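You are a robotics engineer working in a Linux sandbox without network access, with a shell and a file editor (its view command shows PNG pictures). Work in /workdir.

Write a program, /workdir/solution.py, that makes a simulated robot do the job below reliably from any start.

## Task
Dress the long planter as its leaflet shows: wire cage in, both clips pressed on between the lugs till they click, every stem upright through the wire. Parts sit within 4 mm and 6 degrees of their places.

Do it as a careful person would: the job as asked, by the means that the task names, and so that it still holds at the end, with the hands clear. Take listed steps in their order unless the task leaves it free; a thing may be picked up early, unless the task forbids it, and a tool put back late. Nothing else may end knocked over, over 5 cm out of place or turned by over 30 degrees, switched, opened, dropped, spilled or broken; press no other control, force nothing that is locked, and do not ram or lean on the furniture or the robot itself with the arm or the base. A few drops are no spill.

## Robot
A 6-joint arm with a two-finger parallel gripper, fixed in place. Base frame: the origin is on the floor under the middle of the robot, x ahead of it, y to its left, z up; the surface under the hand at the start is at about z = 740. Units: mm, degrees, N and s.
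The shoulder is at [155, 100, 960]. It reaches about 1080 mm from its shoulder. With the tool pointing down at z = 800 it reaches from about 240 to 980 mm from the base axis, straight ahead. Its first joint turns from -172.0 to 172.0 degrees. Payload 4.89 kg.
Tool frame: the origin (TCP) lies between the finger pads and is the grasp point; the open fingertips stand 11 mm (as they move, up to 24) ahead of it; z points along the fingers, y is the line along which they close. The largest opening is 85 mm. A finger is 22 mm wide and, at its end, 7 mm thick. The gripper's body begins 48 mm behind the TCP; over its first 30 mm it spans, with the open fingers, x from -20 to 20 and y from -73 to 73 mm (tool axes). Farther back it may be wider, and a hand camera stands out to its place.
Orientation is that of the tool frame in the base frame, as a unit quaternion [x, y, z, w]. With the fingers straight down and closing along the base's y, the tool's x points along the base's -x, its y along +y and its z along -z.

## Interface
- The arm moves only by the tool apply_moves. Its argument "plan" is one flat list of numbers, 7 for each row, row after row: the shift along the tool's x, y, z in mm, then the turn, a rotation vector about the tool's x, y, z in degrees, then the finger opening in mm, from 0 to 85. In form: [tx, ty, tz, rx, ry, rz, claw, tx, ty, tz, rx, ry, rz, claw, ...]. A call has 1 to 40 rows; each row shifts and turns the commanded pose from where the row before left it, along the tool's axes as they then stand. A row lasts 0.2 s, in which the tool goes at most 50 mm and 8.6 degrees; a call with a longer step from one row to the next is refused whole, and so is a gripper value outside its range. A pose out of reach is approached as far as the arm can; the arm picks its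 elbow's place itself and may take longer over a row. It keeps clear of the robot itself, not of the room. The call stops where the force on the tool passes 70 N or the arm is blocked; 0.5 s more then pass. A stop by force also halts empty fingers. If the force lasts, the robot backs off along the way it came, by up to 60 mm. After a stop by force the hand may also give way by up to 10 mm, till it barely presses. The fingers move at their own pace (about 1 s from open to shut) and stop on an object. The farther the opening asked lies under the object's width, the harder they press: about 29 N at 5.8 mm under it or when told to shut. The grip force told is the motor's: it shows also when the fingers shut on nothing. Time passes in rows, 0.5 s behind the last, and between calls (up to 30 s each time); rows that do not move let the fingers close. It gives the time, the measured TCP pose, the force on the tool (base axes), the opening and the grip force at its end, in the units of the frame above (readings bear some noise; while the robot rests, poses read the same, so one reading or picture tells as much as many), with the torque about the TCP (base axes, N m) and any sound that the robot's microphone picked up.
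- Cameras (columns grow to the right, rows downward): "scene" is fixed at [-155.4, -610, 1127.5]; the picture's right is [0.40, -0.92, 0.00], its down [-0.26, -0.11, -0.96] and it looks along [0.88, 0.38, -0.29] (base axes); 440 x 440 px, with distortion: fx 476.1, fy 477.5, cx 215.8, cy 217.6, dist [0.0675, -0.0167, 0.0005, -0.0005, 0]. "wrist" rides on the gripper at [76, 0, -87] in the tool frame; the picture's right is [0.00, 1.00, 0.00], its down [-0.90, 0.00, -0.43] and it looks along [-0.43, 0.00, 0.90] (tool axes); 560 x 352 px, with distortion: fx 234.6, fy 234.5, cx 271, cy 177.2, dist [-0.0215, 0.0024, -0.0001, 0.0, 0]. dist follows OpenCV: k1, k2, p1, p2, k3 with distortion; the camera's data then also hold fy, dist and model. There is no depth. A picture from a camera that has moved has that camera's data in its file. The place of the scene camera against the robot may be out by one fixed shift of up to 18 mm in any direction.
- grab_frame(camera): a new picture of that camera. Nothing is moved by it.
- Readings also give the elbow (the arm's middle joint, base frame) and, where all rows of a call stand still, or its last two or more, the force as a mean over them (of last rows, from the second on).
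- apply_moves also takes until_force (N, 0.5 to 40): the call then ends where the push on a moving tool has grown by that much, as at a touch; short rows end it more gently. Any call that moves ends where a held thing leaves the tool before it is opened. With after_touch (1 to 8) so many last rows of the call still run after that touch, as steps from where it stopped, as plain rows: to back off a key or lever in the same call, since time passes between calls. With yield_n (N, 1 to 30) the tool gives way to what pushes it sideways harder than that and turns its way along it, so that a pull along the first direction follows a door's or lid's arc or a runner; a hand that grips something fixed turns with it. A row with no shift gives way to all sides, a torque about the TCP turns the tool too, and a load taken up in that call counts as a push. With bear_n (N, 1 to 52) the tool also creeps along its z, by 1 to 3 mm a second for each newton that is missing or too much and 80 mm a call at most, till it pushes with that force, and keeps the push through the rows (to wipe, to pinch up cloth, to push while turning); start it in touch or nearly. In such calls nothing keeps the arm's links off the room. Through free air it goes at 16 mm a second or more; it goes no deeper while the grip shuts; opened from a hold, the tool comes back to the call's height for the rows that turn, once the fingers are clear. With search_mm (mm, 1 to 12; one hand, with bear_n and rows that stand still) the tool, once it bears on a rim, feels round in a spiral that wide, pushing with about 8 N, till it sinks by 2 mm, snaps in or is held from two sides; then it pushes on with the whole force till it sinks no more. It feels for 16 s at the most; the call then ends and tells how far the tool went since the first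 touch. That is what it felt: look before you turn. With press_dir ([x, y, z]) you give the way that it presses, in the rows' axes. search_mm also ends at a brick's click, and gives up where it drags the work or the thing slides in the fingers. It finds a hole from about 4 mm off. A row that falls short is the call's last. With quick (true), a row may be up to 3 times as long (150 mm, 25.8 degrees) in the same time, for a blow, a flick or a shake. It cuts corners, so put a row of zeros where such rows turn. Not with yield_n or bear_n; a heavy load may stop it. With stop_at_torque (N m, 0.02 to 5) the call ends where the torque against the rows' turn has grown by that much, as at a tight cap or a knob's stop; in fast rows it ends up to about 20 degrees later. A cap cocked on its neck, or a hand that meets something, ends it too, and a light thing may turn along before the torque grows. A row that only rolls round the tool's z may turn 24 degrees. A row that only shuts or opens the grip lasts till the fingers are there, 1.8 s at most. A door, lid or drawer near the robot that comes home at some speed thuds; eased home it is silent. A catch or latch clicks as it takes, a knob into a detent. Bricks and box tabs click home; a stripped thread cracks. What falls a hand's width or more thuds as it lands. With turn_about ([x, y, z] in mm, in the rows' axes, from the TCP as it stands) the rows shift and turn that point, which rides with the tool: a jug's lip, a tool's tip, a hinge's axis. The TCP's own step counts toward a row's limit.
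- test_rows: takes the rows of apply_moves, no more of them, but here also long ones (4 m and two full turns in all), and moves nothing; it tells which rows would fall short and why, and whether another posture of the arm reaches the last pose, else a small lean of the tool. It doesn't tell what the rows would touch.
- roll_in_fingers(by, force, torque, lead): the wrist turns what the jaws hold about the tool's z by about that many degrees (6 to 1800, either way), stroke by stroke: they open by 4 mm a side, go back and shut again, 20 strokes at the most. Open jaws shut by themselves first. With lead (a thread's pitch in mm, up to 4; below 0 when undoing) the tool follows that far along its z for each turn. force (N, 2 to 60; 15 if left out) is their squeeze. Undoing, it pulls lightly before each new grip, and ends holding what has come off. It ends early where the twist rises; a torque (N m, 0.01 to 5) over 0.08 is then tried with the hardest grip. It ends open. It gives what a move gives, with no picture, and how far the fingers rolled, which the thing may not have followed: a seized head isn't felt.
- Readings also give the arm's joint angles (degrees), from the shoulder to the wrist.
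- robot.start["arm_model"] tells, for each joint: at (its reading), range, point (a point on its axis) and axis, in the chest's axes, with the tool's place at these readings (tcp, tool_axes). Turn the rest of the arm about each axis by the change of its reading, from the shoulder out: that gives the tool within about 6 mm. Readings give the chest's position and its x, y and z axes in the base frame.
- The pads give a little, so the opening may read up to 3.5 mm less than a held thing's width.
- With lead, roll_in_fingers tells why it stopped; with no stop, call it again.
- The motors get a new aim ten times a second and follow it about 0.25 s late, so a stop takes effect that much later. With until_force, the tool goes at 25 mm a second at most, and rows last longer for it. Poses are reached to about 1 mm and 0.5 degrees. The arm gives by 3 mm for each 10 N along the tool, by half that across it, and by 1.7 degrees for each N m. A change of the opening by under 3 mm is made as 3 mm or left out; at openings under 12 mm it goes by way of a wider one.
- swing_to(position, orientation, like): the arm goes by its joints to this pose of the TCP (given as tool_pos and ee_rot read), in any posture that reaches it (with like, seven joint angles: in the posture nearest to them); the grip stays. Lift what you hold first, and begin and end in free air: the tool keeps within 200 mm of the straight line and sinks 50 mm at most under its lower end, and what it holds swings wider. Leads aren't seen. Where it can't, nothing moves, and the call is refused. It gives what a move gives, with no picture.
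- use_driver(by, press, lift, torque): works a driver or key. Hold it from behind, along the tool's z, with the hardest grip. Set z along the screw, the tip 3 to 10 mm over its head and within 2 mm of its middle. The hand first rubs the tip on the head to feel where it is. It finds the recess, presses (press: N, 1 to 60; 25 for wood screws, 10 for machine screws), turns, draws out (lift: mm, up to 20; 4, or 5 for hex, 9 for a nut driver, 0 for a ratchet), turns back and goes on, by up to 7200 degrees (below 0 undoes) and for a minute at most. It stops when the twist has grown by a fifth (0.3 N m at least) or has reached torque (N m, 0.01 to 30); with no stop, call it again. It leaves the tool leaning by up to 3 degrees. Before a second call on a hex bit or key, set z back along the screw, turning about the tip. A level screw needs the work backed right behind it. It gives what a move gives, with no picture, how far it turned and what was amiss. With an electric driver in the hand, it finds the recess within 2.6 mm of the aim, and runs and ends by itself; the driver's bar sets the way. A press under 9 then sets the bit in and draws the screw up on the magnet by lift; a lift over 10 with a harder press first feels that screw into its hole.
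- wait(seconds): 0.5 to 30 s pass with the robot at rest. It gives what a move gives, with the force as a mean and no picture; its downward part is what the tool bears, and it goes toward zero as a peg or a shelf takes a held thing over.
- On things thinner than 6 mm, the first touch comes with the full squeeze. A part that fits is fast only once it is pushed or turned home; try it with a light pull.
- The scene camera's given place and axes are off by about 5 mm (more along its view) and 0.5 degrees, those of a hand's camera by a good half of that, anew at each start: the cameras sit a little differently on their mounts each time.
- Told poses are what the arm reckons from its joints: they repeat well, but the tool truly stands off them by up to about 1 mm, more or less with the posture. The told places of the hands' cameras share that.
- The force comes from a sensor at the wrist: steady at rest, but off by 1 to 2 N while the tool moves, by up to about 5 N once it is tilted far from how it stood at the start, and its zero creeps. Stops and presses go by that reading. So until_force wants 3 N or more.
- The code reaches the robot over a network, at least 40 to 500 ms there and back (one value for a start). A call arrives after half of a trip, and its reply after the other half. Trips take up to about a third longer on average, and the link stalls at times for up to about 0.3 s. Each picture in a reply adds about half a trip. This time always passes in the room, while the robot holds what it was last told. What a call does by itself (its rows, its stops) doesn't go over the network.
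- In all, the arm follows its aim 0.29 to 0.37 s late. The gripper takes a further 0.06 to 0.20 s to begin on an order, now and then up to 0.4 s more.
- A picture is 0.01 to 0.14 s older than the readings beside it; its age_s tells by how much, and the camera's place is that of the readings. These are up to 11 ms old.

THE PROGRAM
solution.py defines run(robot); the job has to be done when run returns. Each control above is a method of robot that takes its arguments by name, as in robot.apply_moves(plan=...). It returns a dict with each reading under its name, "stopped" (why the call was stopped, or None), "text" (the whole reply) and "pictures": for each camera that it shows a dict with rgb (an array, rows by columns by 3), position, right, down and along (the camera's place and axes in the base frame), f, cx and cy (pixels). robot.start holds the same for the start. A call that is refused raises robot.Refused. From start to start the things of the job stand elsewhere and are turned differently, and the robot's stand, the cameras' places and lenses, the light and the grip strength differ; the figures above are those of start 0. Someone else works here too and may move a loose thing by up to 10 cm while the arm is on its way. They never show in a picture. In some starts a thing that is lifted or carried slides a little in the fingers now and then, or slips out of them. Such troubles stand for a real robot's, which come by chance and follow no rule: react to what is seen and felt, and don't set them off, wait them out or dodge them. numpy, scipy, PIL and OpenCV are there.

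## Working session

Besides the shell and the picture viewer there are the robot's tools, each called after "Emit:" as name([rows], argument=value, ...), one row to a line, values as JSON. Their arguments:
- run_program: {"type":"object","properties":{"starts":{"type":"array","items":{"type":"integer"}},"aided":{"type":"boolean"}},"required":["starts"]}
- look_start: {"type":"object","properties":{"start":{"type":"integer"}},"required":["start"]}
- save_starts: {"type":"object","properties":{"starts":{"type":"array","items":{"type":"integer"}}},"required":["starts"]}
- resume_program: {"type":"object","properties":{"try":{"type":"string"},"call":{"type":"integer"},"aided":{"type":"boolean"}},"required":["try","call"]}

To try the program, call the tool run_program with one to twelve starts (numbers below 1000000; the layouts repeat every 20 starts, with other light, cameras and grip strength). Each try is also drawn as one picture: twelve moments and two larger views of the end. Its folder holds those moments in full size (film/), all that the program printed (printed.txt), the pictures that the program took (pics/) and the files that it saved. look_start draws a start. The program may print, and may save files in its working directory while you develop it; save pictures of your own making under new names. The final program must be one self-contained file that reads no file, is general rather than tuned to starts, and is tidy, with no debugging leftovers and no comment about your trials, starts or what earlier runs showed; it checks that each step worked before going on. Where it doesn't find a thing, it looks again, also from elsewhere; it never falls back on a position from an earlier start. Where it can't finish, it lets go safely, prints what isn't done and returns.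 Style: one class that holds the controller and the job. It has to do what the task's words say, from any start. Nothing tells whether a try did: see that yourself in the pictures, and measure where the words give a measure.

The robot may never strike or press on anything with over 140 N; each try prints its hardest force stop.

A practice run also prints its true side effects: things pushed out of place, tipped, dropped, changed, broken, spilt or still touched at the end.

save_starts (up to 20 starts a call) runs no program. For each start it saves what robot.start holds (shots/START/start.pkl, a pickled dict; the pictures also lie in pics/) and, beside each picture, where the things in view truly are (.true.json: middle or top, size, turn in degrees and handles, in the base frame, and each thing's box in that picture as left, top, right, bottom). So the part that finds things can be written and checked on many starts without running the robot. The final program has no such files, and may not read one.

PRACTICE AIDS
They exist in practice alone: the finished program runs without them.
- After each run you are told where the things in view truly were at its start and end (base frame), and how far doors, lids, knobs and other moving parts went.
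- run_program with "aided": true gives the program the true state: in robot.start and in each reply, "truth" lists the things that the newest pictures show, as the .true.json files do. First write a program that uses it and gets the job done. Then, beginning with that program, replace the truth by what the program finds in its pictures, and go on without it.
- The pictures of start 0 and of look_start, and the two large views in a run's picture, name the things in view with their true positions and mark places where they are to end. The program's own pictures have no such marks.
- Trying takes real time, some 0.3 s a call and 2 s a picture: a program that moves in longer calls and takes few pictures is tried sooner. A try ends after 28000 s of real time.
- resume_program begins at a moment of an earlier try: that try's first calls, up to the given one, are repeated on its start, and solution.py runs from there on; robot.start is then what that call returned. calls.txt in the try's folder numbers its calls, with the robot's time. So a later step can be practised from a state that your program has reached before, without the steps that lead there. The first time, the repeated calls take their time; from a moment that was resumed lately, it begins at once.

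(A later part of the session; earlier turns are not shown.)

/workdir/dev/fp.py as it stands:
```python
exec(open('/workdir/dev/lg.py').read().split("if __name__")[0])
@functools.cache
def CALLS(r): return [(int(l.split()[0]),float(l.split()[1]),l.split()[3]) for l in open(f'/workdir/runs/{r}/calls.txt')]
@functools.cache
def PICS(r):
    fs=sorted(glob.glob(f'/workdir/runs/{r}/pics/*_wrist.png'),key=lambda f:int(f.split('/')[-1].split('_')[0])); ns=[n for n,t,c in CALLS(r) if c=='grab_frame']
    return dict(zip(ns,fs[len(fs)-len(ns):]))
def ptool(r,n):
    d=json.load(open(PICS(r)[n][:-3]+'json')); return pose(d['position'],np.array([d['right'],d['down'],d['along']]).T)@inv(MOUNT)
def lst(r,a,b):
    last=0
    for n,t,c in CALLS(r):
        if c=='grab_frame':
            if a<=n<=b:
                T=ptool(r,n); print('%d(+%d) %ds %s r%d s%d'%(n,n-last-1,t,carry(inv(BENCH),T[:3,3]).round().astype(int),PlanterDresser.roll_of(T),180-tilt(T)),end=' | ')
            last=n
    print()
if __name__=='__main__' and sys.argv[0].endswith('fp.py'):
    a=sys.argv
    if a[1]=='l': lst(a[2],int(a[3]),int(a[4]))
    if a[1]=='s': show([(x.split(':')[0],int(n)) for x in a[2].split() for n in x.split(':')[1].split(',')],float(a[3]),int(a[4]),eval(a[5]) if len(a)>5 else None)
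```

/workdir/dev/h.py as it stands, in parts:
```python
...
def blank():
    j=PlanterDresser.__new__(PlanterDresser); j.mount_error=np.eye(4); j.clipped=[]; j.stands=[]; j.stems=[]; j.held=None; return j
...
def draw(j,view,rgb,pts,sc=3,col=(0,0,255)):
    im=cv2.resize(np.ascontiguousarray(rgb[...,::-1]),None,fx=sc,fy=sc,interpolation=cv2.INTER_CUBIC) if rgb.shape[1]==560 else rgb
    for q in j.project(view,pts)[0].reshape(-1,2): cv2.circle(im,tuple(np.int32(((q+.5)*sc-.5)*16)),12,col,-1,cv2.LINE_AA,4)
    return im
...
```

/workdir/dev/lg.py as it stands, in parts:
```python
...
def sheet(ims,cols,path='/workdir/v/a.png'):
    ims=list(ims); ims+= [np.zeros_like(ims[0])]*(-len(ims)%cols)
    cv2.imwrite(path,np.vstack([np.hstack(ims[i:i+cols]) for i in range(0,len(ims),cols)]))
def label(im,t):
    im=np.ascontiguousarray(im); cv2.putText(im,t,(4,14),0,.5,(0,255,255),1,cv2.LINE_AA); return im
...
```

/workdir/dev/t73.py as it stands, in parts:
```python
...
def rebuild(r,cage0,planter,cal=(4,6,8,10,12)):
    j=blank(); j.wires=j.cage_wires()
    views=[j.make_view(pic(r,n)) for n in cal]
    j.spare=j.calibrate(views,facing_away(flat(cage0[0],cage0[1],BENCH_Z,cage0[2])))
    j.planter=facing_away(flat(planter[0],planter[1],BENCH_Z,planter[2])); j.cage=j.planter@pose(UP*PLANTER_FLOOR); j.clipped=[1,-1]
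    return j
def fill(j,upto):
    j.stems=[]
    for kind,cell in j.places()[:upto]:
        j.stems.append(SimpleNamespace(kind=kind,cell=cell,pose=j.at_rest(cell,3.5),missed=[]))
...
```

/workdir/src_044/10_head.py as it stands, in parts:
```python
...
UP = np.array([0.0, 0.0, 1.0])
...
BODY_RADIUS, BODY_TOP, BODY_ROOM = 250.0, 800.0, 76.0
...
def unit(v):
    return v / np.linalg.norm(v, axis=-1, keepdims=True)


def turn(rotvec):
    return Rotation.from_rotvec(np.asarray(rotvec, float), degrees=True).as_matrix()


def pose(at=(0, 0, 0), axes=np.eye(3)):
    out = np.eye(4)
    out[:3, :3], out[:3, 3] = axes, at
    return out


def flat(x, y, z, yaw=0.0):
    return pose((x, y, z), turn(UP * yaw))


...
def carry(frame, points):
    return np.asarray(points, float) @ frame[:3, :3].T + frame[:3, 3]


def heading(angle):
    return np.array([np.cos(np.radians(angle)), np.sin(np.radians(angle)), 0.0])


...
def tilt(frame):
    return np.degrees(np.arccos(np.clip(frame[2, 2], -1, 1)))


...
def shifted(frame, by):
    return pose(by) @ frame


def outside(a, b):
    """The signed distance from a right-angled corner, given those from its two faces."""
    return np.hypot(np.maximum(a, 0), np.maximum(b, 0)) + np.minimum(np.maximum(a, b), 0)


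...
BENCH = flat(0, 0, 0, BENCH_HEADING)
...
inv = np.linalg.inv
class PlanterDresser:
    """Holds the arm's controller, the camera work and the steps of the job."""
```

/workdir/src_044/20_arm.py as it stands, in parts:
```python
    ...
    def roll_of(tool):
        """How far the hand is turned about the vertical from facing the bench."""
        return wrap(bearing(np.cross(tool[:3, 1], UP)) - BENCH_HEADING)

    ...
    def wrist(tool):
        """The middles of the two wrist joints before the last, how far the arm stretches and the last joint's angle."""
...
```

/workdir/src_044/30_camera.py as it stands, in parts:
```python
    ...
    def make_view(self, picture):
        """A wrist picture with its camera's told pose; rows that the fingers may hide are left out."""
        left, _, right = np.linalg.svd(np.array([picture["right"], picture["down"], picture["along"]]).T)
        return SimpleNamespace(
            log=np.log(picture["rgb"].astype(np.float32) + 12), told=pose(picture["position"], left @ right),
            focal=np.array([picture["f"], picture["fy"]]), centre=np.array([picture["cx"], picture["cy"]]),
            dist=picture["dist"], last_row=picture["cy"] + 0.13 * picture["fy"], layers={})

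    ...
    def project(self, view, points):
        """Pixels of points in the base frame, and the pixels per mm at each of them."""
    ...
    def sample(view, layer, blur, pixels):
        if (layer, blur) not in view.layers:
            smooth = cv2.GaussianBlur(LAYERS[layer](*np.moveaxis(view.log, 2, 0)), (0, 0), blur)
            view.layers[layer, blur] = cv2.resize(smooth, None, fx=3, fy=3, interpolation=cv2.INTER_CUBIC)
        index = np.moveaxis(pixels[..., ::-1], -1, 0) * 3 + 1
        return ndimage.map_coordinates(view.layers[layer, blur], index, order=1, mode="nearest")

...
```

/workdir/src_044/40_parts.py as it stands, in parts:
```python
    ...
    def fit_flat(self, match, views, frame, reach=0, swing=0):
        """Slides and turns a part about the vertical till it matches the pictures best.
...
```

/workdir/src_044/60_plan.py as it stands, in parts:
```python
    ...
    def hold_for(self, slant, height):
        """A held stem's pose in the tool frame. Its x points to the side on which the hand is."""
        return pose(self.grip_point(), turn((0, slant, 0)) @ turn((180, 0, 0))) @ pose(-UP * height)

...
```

View /workdir/v/a.png

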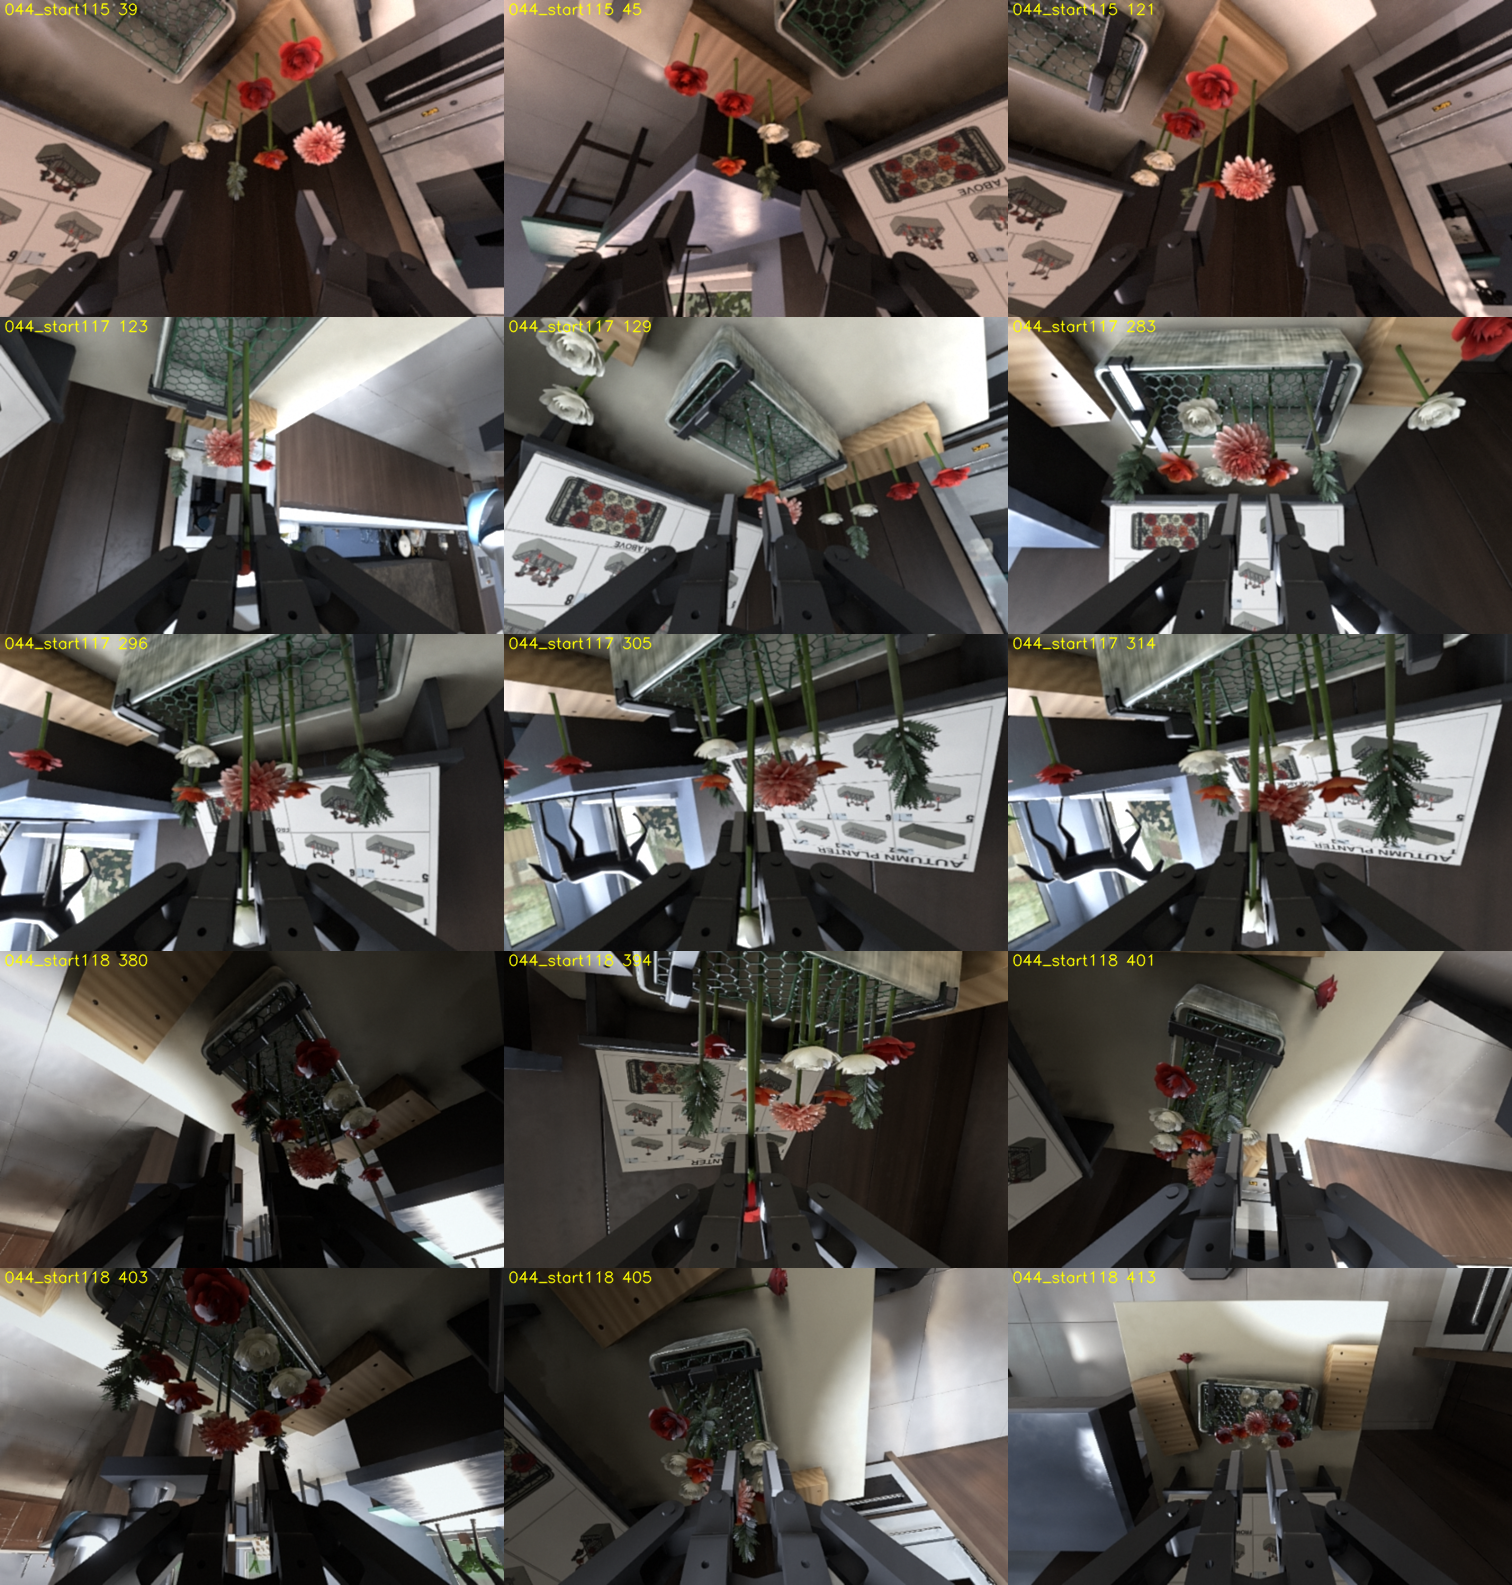

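```bash
cd /workdir && cat src/30_camera.py src/40_parts.py
```

```text
    # ------------------------------------------------------------------ pictures

    def make_view(self, picture):
        """A wrist picture with its camera's told pose; rows that the fingers may hide are left out."""
        left, _, right = np.linalg.svd(np.array([picture["right"], picture["down"], picture["along"]]).T)
        return SimpleNamespace(
            log=np.log(picture["rgb"].astype(np.float32) + 12), told=pose(picture["position"], left @ right),
            focal=np.array([picture["f"], picture["fy"]]), centre=np.array([picture["cx"], picture["cy"]]),
            dist=picture["dist"], last_row=picture["cy"] + 0.13 * picture["fy"], layers={})

    def camera(self, view):
        return view.told @ self.mount_error

    def project(self, view, points):
        """Pixels of points in the base frame, and the pixels per mm at each of them."""
        local = carry(inv(self.camera(view)), points)
        depth = np.maximum(local[..., 2:], 1.0)
        xy = np.clip(local[..., :2] / depth, -2, 2)
        r2 = (xy ** 2).sum(-1, keepdims=True)
        pixels = xy * (1 + view.dist[0] * r2 + view.dist[1] * r2 ** 2) * view.focal + view.centre
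        return pixels, view.focal[0] / depth

    @staticmethod
    def in_sight(view, pixels):
        """From 0 outside the picture or behind the fingers to 1 well within it."""
        x, y = pixels[..., 0], pixels[..., 1]
        return np.clip(np.min([x, y, view.log.shape[1] - 1 - x, view.last_row - y], 0) / 6, 0, 1)

    def seen_mean(self, view, points, values, weights=1.0):
        """The mean of the values at those points that are in sight. It shrinks if they are few."""
        weights = weights * self.in_sight(view, self.project(view, points)[0])
        return (values * weights).sum(-1) / np.maximum(weights.sum(-1), 0.3 * weights.shape[-1])

    @staticmethod
    def sample(view, layer, blur, pixels):
        if (layer, blur) not in view.layers:
            smooth = cv2.GaussianBlur(LAYERS[layer](*np.moveaxis(view.log, 2, 0)), (0, 0), blur)
            view.layers[layer, blur] = cv2.resize(smooth, None, fx=3, fy=3, interpolation=cv2.INTER_CUBIC)
        index = np.moveaxis(pixels[..., ::-1], -1, 0) * 3 + 1
        return ndimage.map_coordinates(view.layers[layer, blur], index, order=1, mode="nearest")

    def across(self, view, layer, blur, points, tangents, reach):
        """A layer's values on lines and `reach` pixels to their left and right, as seen from above."""
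        pixels = self.project(view, points)[0]
        way = self.project(view, points + tangents)[0] - pixels
        side = way[..., ::-1] * (1, -1) / (np.linalg.norm(way, axis=-1, keepdims=True) + 1e-9) * reach
        return self.sample(view, layer, blur, np.stack([pixels + side, pixels, pixels - side]))

    @staticmethod
    def climb(score, steps, rounds=30):
        """The numbers near zero at which the score is highest; `steps` gives their sizes."""
        axes = np.diag(np.asarray(steps, float))

        def slope(x):
            return np.array([score(x @ axes - 0.2 * axis) - score(x @ axes + 0.2 * axis) for axis in axes]) / 0.4

        best = optimize.minimize(lambda x: -score(x @ axes), np.zeros(len(axes)), jac=slope, method="SLSQP",
                                 bounds=[(-15, 15)] * len(axes), options={"maxiter": rounds, "ftol": 1e-3})
        return best.x @ axes

    def search_outline(self, view, part, count=4):
        """The best places for a part on the bench, by the rectangle of its top, as (score, pose) pairs."""
        cell, reach, size, half = 2.0, 3, 200, part.half
        grid = np.dstack([*np.mgrid[-size:size + 1, -size:size + 1] * cell, np.zeros((2 * size + 1,) * 2)])
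        middle = BENCH @ flat(np.mean(BENCH_X), np.mean(BENCH_Y), BENCH_Z + part.top)
        pixels = self.project(view, carry(middle, grid))[0]
        plan = np.float32([self.sample(view, part.layer, 0.8, pixels), self.in_sight(view, pixels),
                           self.on_bench(carry(middle, grid))]).transpose(1, 2, 0)
        found = []
        for yaw in range(0, 180, 3):
            turned = cv2.warpAffine(plan, cv2.getRotationMatrix2D((size, size), -yaw, 1), plan.shape[:2])
            top, seen, allowed = turned.transpose(2, 0, 1)
            sides = []
            for axis in (0, 1):
                for sign in (1, -1):
                    inner, outer = np.roll(top, sign * reach, axis), np.roll(top, -sign * reach, axis)
                    rating = part.contrast(inner, top, outer) * seen
                    rating = ndimage.uniform_filter1d(rating, round(1.8 * half[1 - axis] / cell), 1 - axis)
                    sides.append(np.roll(rating, -sign * round(half[axis] / cell), axis))
            ends, flanks = sides[0] + sides[1], sides[2] + sides[3] + 2 * np.minimum(sides[2], sides[3])
            score = (ends + flanks) / 6 * allowed
            for _ in range(count):
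                row, column = np.unravel_index(score.argmax(), score.shape)
                found.append((score[row, column], middle @ flat(0, 0, -part.top, yaw) @ pose(grid[row, column])))
                cv2.circle(score, (int(column), int(row)), round(half[0] / cell), 0, -1)
        best = []
        for score, frame in sorted(found, key=lambda item: -item[0]):
            if all(np.linalg.norm((frame - other)[:3, 3]) > half[0] for _, other in best):
                best.append((score, frame))
        return best[:count]

    @staticmethod
    def on_bench(points):
        x, y, _ = np.moveaxis(carry(inv(BENCH), points), -1, 0)
        return (x > BENCH_X[0]) & (x < BENCH_X[1]) & (y > BENCH_Y[0]) & (y < BENCH_Y[1])

    def snap(self):
        return self.make_view(self.robot.grab_frame(camera="wrist")["pictures"]["wrist"])

    def viewpoint(self, target, yaw, slant, distance=200.0):
        """A tool pose from which the camera, facing `yaw`, sees the target `slant` off the vertical."""
        ray = heading(yaw) * np.sin(np.radians(slant)) - UP * np.cos(np.radians(slant))
        tool = pointing_down((0, 0, 0), yaw, slant - 14)
        tool = shifted(tool, target - ray * distance - carry(tool, CAMERA_AT))
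        return shifted(tool, ray / ray[2] * (self.raised(tool) - tool)[2, 3])

    def look(self, target, yaw, slant, distance=200.0):
        self.travel(self.lifted(self.viewpoint(target, yaw, slant, distance), 0))
        return self.snap()

    def overviews(self):
        """Pictures of the whole bench, each from elsewhere."""
        middle = carry(BENCH, (np.mean(BENCH_X) - 20, np.mean(BENCH_Y), BENCH_Z))
        for yaw, slant in ((0, 12), (0, 25), (35, 12), (-35, 12)):
            yield self.look(middle, BENCH_HEADING + yaw, slant, 560)

    # ------------------------------------------------------------------ cage, planter and clips

    @staticmethod
    def cage_wires():
        """The cage's stout frame and the mesh of its top deck, as points and tangents."""
        low, top = CAGE_DECKS
        frame = rectangle(CAGE_HALF, low) + rectangle(CAGE_HALF, top)
        for side in (-1, 1):
            frame += [((side * x, y, low), (side * x, y, top))
                      for x in CAGE_POSTS for y in (-CAGE_HALF[1], CAGE_HALF[1])]
            frame += [((side * HANDLE_X, -11, HANDLE_TOP), (side * HANDLE_X, 11, HANDLE_TOP))]
        radius = CAGE_PITCH / 3 ** 0.5
        mesh = []
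        for row in range(-4, 5):
            for column in range(-9, 9):
                cell = np.array([(column + row % 2 / 2) * CAGE_PITCH, row * 1.5 * radius, top])
                mesh += [(cell + radius * heading(a), cell + radius * heading(a + 60)) for a in (-30, 30, 90)]
        points, tangents = along_lines(mesh, 4.0)
        inside = (np.abs(points[:, :2]) < np.array(CAGE_HALF) - 4).all(1)
        return [np.vstack([stout, fine[inside]]) for stout, fine in zip(along_lines(frame, 4.0), (points, tangents))]

    def cage_match(self, views, frame, blur):
        """How well the pictures show the cage's wires, green or glinting, at this pose, from 0 to 1."""
        points, tangents = carry(frame, self.wires[0]), self.wires[1] @ frame[:3, :3].T
        total = 0.0
        for view in views:
            left, on, right = self.across(view, "wire", blur, points, tangents, 1.5 + 1.5 * blur)
            green = on - (left + right) / 2
            left, on, right = self.across(view, "grey", blur, points, tangents, 1.5 + 1.5 * blur)
            glint = np.maximum(on - np.maximum(left, right), 0)
            total += self.seen_mean(view, points, np.tanh(6 * green + 2 * glint))
        return total / len(views)

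    def fit_flat(self, match, views, frame, reach=0, swing=0):
        """Slides and turns a part about the vertical till it matches the pictures best.

        With `reach` and `swing`, all places that many mm and degrees round the given one are tried first.
        """
        shifts, yaws = np.arange(-reach, reach + 1, 2), np.arange(-swing, swing + 1, 1.5)
        trials = [frame @ flat(x, y, 0, yaw) for x in shifts for y in shifts for yaw in yaws]
        frame = max(trials, key=lambda trial: match(views, trial, 1.2))
        for blur in (1.2, 0.7):
            step = self.climb(lambda s: 100 * match(views, frame @ flat(s[0], s[1], 0, s[2]), blur), (1, 1, 0.5))
            frame = frame @ flat(step[0], step[1], 0, step[2])
        return frame, match(views, frame, 0.7)

    def calibrate(self, views, frame):
        """Finds how the camera truly sits on the hand, from views of the cage from several sides."""
        self.mount_error = np.eye(4)
        frame = self.fit_flat(self.cage_match, views[:1], frame, 10, 3)[0]
        rows, places = [], []
        for view in views:
            place = self.fit_flat(self.cage_match, [view], frame, 16)[0][:3, 3]
            ray = place + UP * CAGE_DECKS[1] - view.told[:3, 3]
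            shift = view.told[:3, :3] - np.outer(ray / ray[2], view.told[2, :3])
            rows.append(np.c_[-shift[:2], np.eye(2)])
            places.append(place[:2])
        guess = np.linalg.lstsq(np.vstack(rows + [0.2 * np.eye(3, 5)]), np.r_[np.ravel(places), 0, 0, 0], rcond=None)[0]
        frame = pose((*guess[3:], BENCH_Z), frame[:3, :3])
        state = np.r_[guess[:3], np.zeros(7)]
        spread = np.array([3, 3, 4, 0.5, 0.5, 0.5, 99, 99, 0.5, 99])

        def score(values, blur):
            self.mount_error = nudge(values[:6])
            return 100 * self.cage_match(views, frame @ flat(*values[6:]), blur) - 0.05 * np.sum((values / spread) ** 2)

        for blur in (1.2, 0.7):
            state = state + self.climb(lambda s: score(state + s, blur), (1, 1, 1, 0.25, 0.25, 0.25, 1, 1, 1, 0.5), 60)
        self.mount_error = nudge(state[:6])
        return frame @ flat(*state[6:])

    def planter_match(self, views, frame, blur):
        """How well the pictures show the planter's bright rim and dark lugs at this pose, where no clip hides them."""
        def bare(points):
            return np.all([np.abs(points[:, 0] - side * CLIP_X) > 16 for side in self.clipped] + [points[:, 2] > 0], 0)

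        rim, rim_way = along_lines(rectangle(PLANTER_HALF, PLANTER_RIM, PLANTER_CORNER), 4.0)
        lugs, lug_way = along_lines([[(sx * x, sy * y, PLANTER_RIM - 1) for y in (LUGS_Y - 1.5, LUGS_Y + 1.5)]
                                     for x in LUGS_X for sx in (-1, 1) for sy in (-1, 1)], 1.5)
        inward, weights = np.cross(UP, rim_way) * PLANTER_WALL / 2, bare(rim) * (1 + np.abs(rim_way[:, 1]))
        total = 0.0
        for view in views:
            for edge, sign in ((carry(frame, rim + inward), -1), (carry(frame, rim - inward), 1)):
                left, _, right = self.across(view, "grey", blur, edge, rim_way @ frame[:3, :3].T, blur)
                rise = np.tanh(sign * (left - right) * 5)
                total += self.seen_mean(view, edge, np.maximum(rise, -0.3 * rise), weights)
            left, on, right = self.across(view, "grey", blur, carry(frame, lugs), lug_way @ frame[:3, :3].T, 2.5 + blur)
            total += self.seen_mean(view, carry(frame, lugs), np.tanh((left + right) / 2 - on), bare(lugs))
        return total / len(views) / (3 if len(self.clipped) < 2 else 2)

    def dark_within(self, views, points, tangents, weights, blur):
        """How well the pictures show a dark thing to the left of an outline."""
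        total = 0.0
        for view in views:
            inside, _, outside = self.across(view, "red", blur, points, tangents, blur)
            contrast = (np.exp(outside) - np.exp(inside)) / np.median(np.exp(outside))
            total += np.average(np.tanh(contrast * 2), weights=weights)
        return total / len(views)

    def clip_match(self, views, frame, blur):
        """How well pictures from above show a clip that stands at this pose."""
        points, tangents = along_lines(rectangle(CLIP_HALF, CLIP_BAR - 1, 1.0), 2.0)
        weights = np.where(np.abs(tangents[:, 1]) > 0.5, 3.0, np.abs(points[:, 0]) > 20)
        return self.dark_within(views, carry(frame, points), tangents @ frame[:3, :3].T, weights, blur)

    def fallen_clip_match(self, views, frame, blur, profile=BAR_PROFILE + 2 * BLOCK_PROFILE):
        """How well pictures from above show these lines of a clip that lies on its side at this place."""
        points, tangents = along_lines([[(x, -CLIP_HALF[1], z) for x, z in line] for line in profile], 2.0)
        clip = frame @ ON_ITS_SIDE
        return self.dark_within(views, carry(clip, points), tangents @ clip[:3, :3].T, 1 + np.abs(tangents[:, 2]), blur)
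```

```bash
cd /workdir && nproc && cat > dev/t86.py <<'E'
exec(open('/workdir/dev/t73.py').read())
def par(T):
    (first, second), stretch, joint = PlanterDresser.wrist(T)
    body=outside(np.hypot(*first[:2]) - BODY_RADIUS, first[2] - BODY_TOP)
    return 'st%.0f j%.0f in%.2f body%.0f z1 %.0f r1 %.0f'%(stretch,joint,unit(first - second) @ T[:3, 2],body,first[2],np.hypot(*first[:2]))
for r in sorted(glob.glob('runs/04[034]_*')):
    r=r.split('/')[-1]
    bad='fell short' in open(f'runs/{r}/printed.txt').read()
    for n in PICS(r):
        T=ptool(r,n); b=carry(inv(BENCH),T[:3,3])
        if 66<180-tilt(T)<80 and 935<b[2]<960 and 0<PlanterDresser.roll_of(T)<50 and b[0]<610:
            D=pose(T[:3,3]-UP*105,T[:3,:3]@turn((0,8,0))); D2=pose(T[:3,3]-UP*105,T[:3,:3]@turn((0,-8,0)))
            D=D if tilt(D)>tilt(D2) else D2
            print(r,'BAD' if bad else '',n,b.round(),'r%d s%d'%(PlanterDresser.roll_of(T),180-tilt(T)),par(T),'| down',par(shifted(T,-UP*32)),'|',par(D),'| back',par(D@pose(-UP*55)),'|',par(shifted(D@pose(-UP*55),UP*60)))
E
python3 dev/t86.py; sed -n 394,401p runs/044_start118/calls.txt; sed -n 367,377p runs/044_start119/calls.txt; sed -n 395,402p runs/044_start119/calls.txt; grep -n "def locate_planter" -A22 src/70_fit.py;  grep -n "def locate(" -A30 src/70_fit.py; grep -n "def cage_in_place" -A14 src/*.py
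```

```text
2
040_start94  344 [605. 170. 949.] r8 s72 st291 j7 in-0.25 body148 z1 925 r1 329 | down st297 j7 in-0.25 body123 z1 893 r1 329 | st307 j8 in-0.22 body98 z1 857 r1 330 | back st248 j9 in-0.26 body85 z1 881 r1 275 | st236 j9 in-0.26 body143 z1 941 r1 275
040_start95  389 [591. 140. 949.] r28 s73 st275 j21 in-0.78 body140 z1 931 r1 299 | down st280 j21 in-0.78 body110 z1 899 r1 299 | st286 j28 in-0.72 body82 z1 867 r1 297 | back st226 j36 in-0.79 body97 z1 897 r1 238 | st217 j36 in-0.79 body157 z1 957 r1 238
044_start116  382 [600. 149. 950.] r18 s72 st278 j14 in-0.56 body140 z1 927 r1 309 | down st284 j14 in-0.56 body112 z1 895 r1 309 | st293 j18 in-0.51 body84 z1 860 r1 309 | back st231 j21 in-0.58 body85 z1 885 r1 249 | st219 j21 in-0.58 body145 z1 945 r1 249
044_start118 BAD 394 [581. 163. 949.] r19 s72 st260 j15 in-0.53 body136 z1 929 r1 293 | down st266 j15 in-0.53 body106 z1 897 r1 293 | st276 j18 in-0.47 body76 z1 862 r1 294 | back st214 j22 in-0.55 body87 z1 887 r1 233 | st202 j22 in-0.55 body147 z1 947 r1 233
044_start119 BAD 367 [586. 142. 949.] r18 s72 st261 j15 in-0.58 body134 z1 928 r1 290 | down st267 j15 in-0.58 body104 z1 896 r1 290 | st277 j19 in-0.52 body73 z1 861 r1 291 | back st214 j23 in-0.60 body86 z1 886 r1 229 | st202 j23 in-0.60 body146 z1 946 r1 229
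044_start119 BAD 395 [588. 135. 952.] r19 s72 st263 j13 in-0.63 body137 z1 931 r1 291 | down st269 j13 in-0.63 body107 z1 899 r1 291 | st277 j18 in-0.58 body77 z1 865 r1 291 | back st215 j23 in-0.66 body91 z1 891 r1 230 | st204 j23 in-0.66 body151 z1 951 r1 230
394 1237.0 s grab_frame
395 1246.3 s apply_moves
396 1250.5 s apply_moves
397 1252.7 s apply_moves
398 1254.0 s apply_moves
399 1255.1 s apply_moves
400 1259.8 s apply_moves
401 1260.0 s grab_frame
367 1211.5 s grab_frame
368 1220.8 s apply_moves
369 1230.2 s apply_moves
370 1231.8 s apply_moves
371 1236.7 s apply_moves
372 1240.5 s apply_moves
373 1242.2 s apply_moves
374 1244.1 s apply_moves
375 1245.5 s apply_moves
376 1248.6 s apply_moves
377 1249.0 s grab_frame
395 1310.8 s grab_frame
396 1320.2 s apply_moves
397 1324.5 s apply_moves
398 1327.0 s apply_moves
399 1328.5 s apply_moves
400 1332.1 s apply_moves
401 1337.8 s apply_moves
402 1338.1 s grab_frame
34:    def locate_planter(self):
35-        """Finds the planter anew, and with it all that is in it."""
36-        before = self.planter
37-        self.planter, view = self.find("planter", self.planter_match, before)
38-        if self.cage is not None:
39-            moved = self.planter @ inv(before)
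40-            self.cage = self.fit_flat(self.cage_match, [view], moved @ self.cage, 4, 1.5)[0]
41-            for stem in self.stems:
42-                stem.pose = moved @ stem.pose if stem.cell else stem.pose
43-
44-    def cage_in_place(self, views):
45-        """Whether the pictures show the cage where it was in the planter. Refines its pose."""
46-        cage, score = self.fit_flat(self.cage_match, views, self.cage)
47-        there = score > 0.12 and distance(cage, self.cage) < 3 and self.planter_match(views, self.planter, 1.2) > 0.25
48-        print("[%.2f %.1f %.2f]" % (score, distance(cage, self.cage), self.planter_match(views, self.planter, 1.2)), end=" ")  # debug
49-        if there:
50-            shift = inv(self.cage) @ cage
51-            self.cage = self.cage @ flat(*shift[:3, 3] * 0.6, bearing(shift[:3, 0]) * 0.6)
52-        return there
53-
54-    def pick_up(self, name, frame, tool, width, match=None):
55-        """Takes a part with the tool at this pose. With `match`, a last look has to show it still there."""
56-        self.opening = width + 18
src/70_fit.py:44:    def cage_in_place(self, views):
src/70_fit.py-45-        """Whether the pictures show the cage where it was in the planter. Refines its pose."""
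src/70_fit.py-46-        cage, score = self.fit_flat(self.cage_match, views, self.cage)
src/70_fit.py-47-        there = score > 0.12 and distance(cage, self.cage) < 3 and self.planter_match(views, self.planter, 1.2) > 0.25
src/70_fit.py-48-        print("[%.2f %.1f %.2f]" % (score, distance(cage, self.cage), self.planter_match(views, self.planter, 1.2)), end=" ")  # debug
src/70_fit.py-49-        if there:
src/70_fit.py-50-            shift = inv(self.cage) @ cage
src/70_fit.py-51-            self.cage = self.cage @ flat(*shift[:3, 3] * 0.6, bearing(shift[:3, 0]) * 0.6)
src/70_fit.py-52-        return there
src/70_fit.py-53-
src/70_fit.py-54-    def pick_up(self, name, frame, tool, width, match=None):
src/70_fit.py-55-        """Takes a part with the tool at this pose. With `match`, a last look has to show it still there."""
src/70_fit.py-56-        self.opening = width + 18
src/70_fit.py-57-        self.travel(shifted(tool, UP * 80))
src/70_fit.py-58-        if match and match([self.snap()], frame, 1.2) < OUTLINES[name].sure:
```

```bash
cd /workdir && cat > dev/t87.py <<'E'
exec(open('/workdir/dev/t73.py').read())
j=blank()
for r,W in (('044_start115',((814,-210),(769,-174))),('044_start114',((804,-223),(765,-180))),('044_start116',((842,-228),(802,-186))),('044_start117',((782,-193),(743,-151))),('044_start118',((797,-202),(757,-161))),('044_start119',((822,-254),(782,-212))),('044_start120',((785,-189),(744,-148))),('044_start121',((783,-228),(745,-185))),('044_start122',((845,-248),(804,-207))),('044_start113',((803,-255),(766,-210))),('044_start106',((805,-197),(764,-156)))):
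    ns=[n for n in PICS(r) if abs(ptool(r,n)[2,3]-1028)<12][:3]
    views=[j.make_view(pic(r,n)) for n in ns]
    spots=np.array([(0,0,0)]+[5*heading(a) for a in range(0,360,60)])+UP*140
    v=[[j.sample(view,l,1.0,j.project(view,carry(flat(*w,745),spots))[0]) for l in ('wire','yellow')] for view in views for w in W]
    v=np.array(v).transpose(1,0,2).reshape(2,-1)
    print(r,ns,np.median(v,1).round(2),'world',np.median([[np.median(x.log[...,1]-x.log[...,0]),np.median(x.log[...,1]-x.log[...,2])] for x in views],0).round(2))
E
python3 dev/t87.py
```

```text
044_start115 [37, 39, 41] [-0.18  0.17] world [-0.18  0.1 ]
044_start114 [37, 39, 41] [0.06 0.  ] world [ 0.05 -0.02]
044_start116 [37, 39, 41] [-0.06  0.1 ] world [-0.06  0.05]
044_start117 [37, 39, 41] [0.01 0.06] world [0.   0.02]
044_start118 [37, 39, 41] [-0.03  0.13] world [-0.05  0.06]
044_start119 [37, 39, 41] [-0.04  0.08] world [-0.05  0.02]
044_start120 [37, 39, 41] [-0.04  0.11] world [-0.06  0.07]
044_start121 [37, 39, 41] [-0.01  0.06] world [-0.02  0.  ]
044_start122 [37, 39, 41] [-0.    0.11] world [-0.01  0.04]
044_start113 [37, 39, 41] [-0.03  0.12] world [-0.04  0.05]
044_start106 [37, 39, 41] [-0.03  0.08] world [-0.04  0.01]
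```

```bash
cd /workdir && cat > dev/t88.py <<'E'
exec(open('/workdir/dev/t73.py').read())
from PIL import Image
def med(rgb):
    l=np.log(np.asarray(rgb,float)[...,:3]+12); return np.array([np.median(l[...,1]-l[...,0]),np.median(l[...,1]-l[...,2])])
for r in sorted(glob.glob('runs/04[034]_*')):
    r=r.split('/')[-1]
    ns=[n for n in PICS(r) if abs(ptool(r,n)[2,3]-1028)<12][:6]
    M=[med(Image.open(PICS(r)[n])) for n in ns]
    sc=sorted(glob.glob(f'runs/{r}/pics/*scene.png'))
    print(r,'+end',np.median(M[:3],0).round(2),'-end',np.median(M[3:],0).round(2),'over',med(Image.open(PICS(r)[2])).round(2),'scene',med(Image.open(sc[0])).round(2) if sc else '')
E
cat > dev/t89.py <<'E'
exec(open('/workdir/dev/t73.py').read())
r='044_start117'
j=rebuild(r,(497,-195,-135),(657,-318,-134)); fill(j,8)
print(j.mount_error[:3,3].round(1))
ims=[]
for n,kind,g,cell in ((115,'orange',(45,126),(45,0)),(123,'orange',(45,126),(45,0)),(296,'white',(45,103),(-22.5,-39)),(305,'white',(45,103),(-22.5,-39)),(365,'white',(45,103),(-22.5,-39)),(374,'white',(45,103),(-22.5,-39))):
    v=j.make_view(pic(r,n)); c,s=j.fit_flat(j.cage_match,[v],j.cage,4,1.5); print(n,(inv(j.cage)@c)[:2,3].round(1),round(s,2))
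    T=ptool(r,n); S=T@j.hold_for(*g); print('  foot',(inv(j.cage)@S)[:3,3].round(1),'tilt %.0f'%tilt(S))
    P=np.vstack([carry(S,np.arange(0,60,10)[:,None]*UP),carry(j.cage,[(*cell,73)])])
    rgb=(255*(pic(r,n)['rgb']/255.)**0.6).astype(np.uint8)
    im=draw(j,v,rgb,P,col=(0,255,255)); ims.append(label(im[:700,560:1060],str(n)))
for n in (291,287,289,303):
    if n in PICS(r): ims.append(label(cv2.resize(np.ascontiguousarray(pic(r,n)['rgb'][:,150:400]),(500,700)),str(n)))
sheet(ims[:8],4)
E
(python3 dev/t88.py > /tmp/t88.txt &) ; python3 dev/t89.py; sleep 3; cat /tmp/t88.txt; sed -n 109,128p runs/044_start117/calls.txt | tr '\n' ' '; echo; sed -n 289,324p runs/044_start117/calls.txt | tr '\n' ' '
```

```text
[-0.8  2.6  4. ]
115 [-0.5 -1.5] 0.32
  foot [ 44.4  -2.3 104.1] tilt 4
123 [-0.1 -1.4] 0.29
  foot [ 41.3  -3.5 122.4] tilt 6
296 [-1.1 -0.1] 0.3
  foot [-23.3 -40.1 104.8] tilt 8
305 [-0.9 -0.6] 0.25
  foot [ -5.  -21.9 106.5] tilt 26
365 [-1.4  0.1] 0.27
  foot [-22.4 -40.9 107.6] tilt 8
374 [-1.  -0.4] 0.24
  foot [ -8.3 -25.8 108.8] tilt 22
040_start100 +end [-0.06  0.05] -end [-0.03  0.03] over [-0.03  0.04] scene [-0.08  0.1 ]
040_start101 +end [-0.05  0.03] -end [-0.05  0.01] over [-0.04  0.02] scene [-0.05  0.04]
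040_start102 +end [0. 0.] -end [ 0.03 -0.03] over [ 0.02 -0.01] scene [0. 0.]
040_start93 +end [-0.02  0.  ] -end [-0.  0.] over [-0.01  0.  ] scene [-0.04  0.  ]
040_start94 +end [-0.03  0.02] -end [-0.02  0.01] over [-0.02  0.01] scene [-0.03  0.03]
040_start95 +end [-0.13  0.08] -end [-0.12  0.07] over [-0.12  0.07] scene [-0.07  0.06]
040_start96 +end [-0.04  0.04] -end [-0.03  0.03] over [-0.03  0.03] scene [-0.07  0.05]
040_start97 +end [-0.02 -0.01] -end [ 0.   -0.04] over [ 0.   -0.03] scene [ 0.11 -0.07]
040_start98 +end [0. 0.] -end [ 0.01 -0.04] over [ 0.01 -0.04] scene [-0.02  0.04]
040_start99 +end [-0.06  0.03] -end [-0.04  0.02] over [-0.04  0.02] scene [-0.11  0.08]
043_start103 +end [0.   0.05] -end [0.   0.02] over [0.   0.02] scene [-0.01  0.05]
043_start104 +end [-0.01  0.  ] -end [ 0.   -0.02] over [ 0.   -0.02] scene [-0.04  0.02]
043_start105 +end [ 0.02 -0.02] -end [ 0.04 -0.03] over [ 0.04 -0.03] scene [-0.03  0.03]
043_start106 +end [-0.04  0.01] -end [-0.02  0.  ] over [-0.03  0.  ] scene [-0.03  0.02]
043_start107 +end [-0.02  0.  ] -end [-0.   -0.02] over [ 0.   -0.01] scene [-0.01  0.02]
043_start108 +end [0.01 0.  ] -end [ 0.04 -0.02] over [ 0.03 -0.01] scene [-0.01  0.  ]
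043_start109 +end [-0.03  0.01] -end [-0.01  0.  ] over [-0.01  0.  ] scene [-0.04  0.01]
043_start110 +end [-0.04  0.  ] -end [-0.02  0.  ] over [-0.02  0.  ] scene [-0.12  0.09]
043_start111 +end [-0.04  0.06] -end [-0.02  0.05] over [-0.02  0.06] scene [-0.06  0.1 ]
043_start112 +end [-0.01  0.03] -end [0.   0.02] over [0.01 0.02] scene [-0.05  0.06]
044_start106 +end [-0.04  0.01] -end [-0.02  0.  ] over [-0.03  0.  ] scene [-0.03  0.02]
044_start113 +end [-0.04  0.05] -end [-0.04  0.04] over [-0.03  0.03] scene [-0.11  0.12]
044_start114 +end [ 0.05 -0.02] -end [ 0.06 -0.06] over [ 0.06 -0.05] scene [ 0.   -0.01]
044_start115 +end [-0.18  0.1 ] -end [-0.16  0.08] over [-0.16  0.08] scene [-0.06  0.06]
044_start116 +end [-0.06  0.05] -end [-0.04  0.03] over [-0.05  0.04] scene [ 0.03 -0.01]
044_start117 +end [0.   0.02] -end [ 0.01 -0.01] over [ 0.01 -0.01] scene [-0.03  0.02]
044_start118 +end [-0.05  0.06] -end [-0.02  0.05] over [-0.02  0.06] scene [-0.07  0.08]
044_start119 +end [-0.05  0.02] -end [-0.03  0.  ] over [-0.04  0.01] scene [-0.02 -0.03]
044_start120 +end [-0.06  0.07] -end [-0.04  0.05] over [-0.05  0.07] scene [-0.08  0.07]
044_start121 +end [-0.02  0.  ] -end [ 0.   -0.02] over [ 0.   -0.01] scene [-0.04  0.03]
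044_start122 +end [-0.01  0.04] -end [0.   0.04] over [-0.01  0.05] scene [-0.04  0.  ]
109 284.3 s apply_moves 110 288.5 s apply_moves 111 291.6 s apply_moves 112 293.1 s apply_moves 113 295.3 s apply_moves 114 303.4 s apply_moves 115 303.4 s grab_frame 116 311.4 s apply_moves 117 314.4 s apply_moves 118 317.7 s apply_moves 119 322.8 s apply_moves 120 324.0 s apply_moves 121 324.1 s grab_frame 122 328.1 s apply_moves 123 328.1 s grab_frame 124 337.1 s apply_moves 125 339.1 s apply_moves 126 340.4 s apply_moves 127 344.0 s apply_moves 128 347.7 s apply_moves 
289 827.9 s grab_frame 290 833.8 s apply_moves 291 838.0 s apply_moves 292 841.2 s apply_moves 293 842.6 s apply_moves 294 845.0 s apply_moves 295 850.3 s apply_moves 296 850.3 s grab_frame 297 853.7 s apply_moves 298 854.8 s apply_moves 299 859.4 s apply_moves 300 865.9 s apply_moves 301 874.9 s apply_moves 302 876.2 s apply_moves 303 876.3 s grab_frame 304 881.7 s apply_moves 305 881.8 s grab_frame 306 886.6 s apply_moves 307 888.3 s apply_moves 308 892.9 s apply_moves 309 899.4 s apply_moves 310 907.8 s apply_moves 311 909.2 s apply_moves 312 909.2 s grab_frame 313 914.7 s apply_moves 314 914.8 s grab_frame 315 918.5 s apply_moves 316 919.6 s apply_moves 317 924.2 s apply_moves 318 930.7 s apply_moves 319 938.9 s apply_moves 320 940.2 s apply_moves 321 940.3 s grab_frame 322 946.0 s apply_moves 323 946.0 s grab_frame 324 948.9 s apply_moves 
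```

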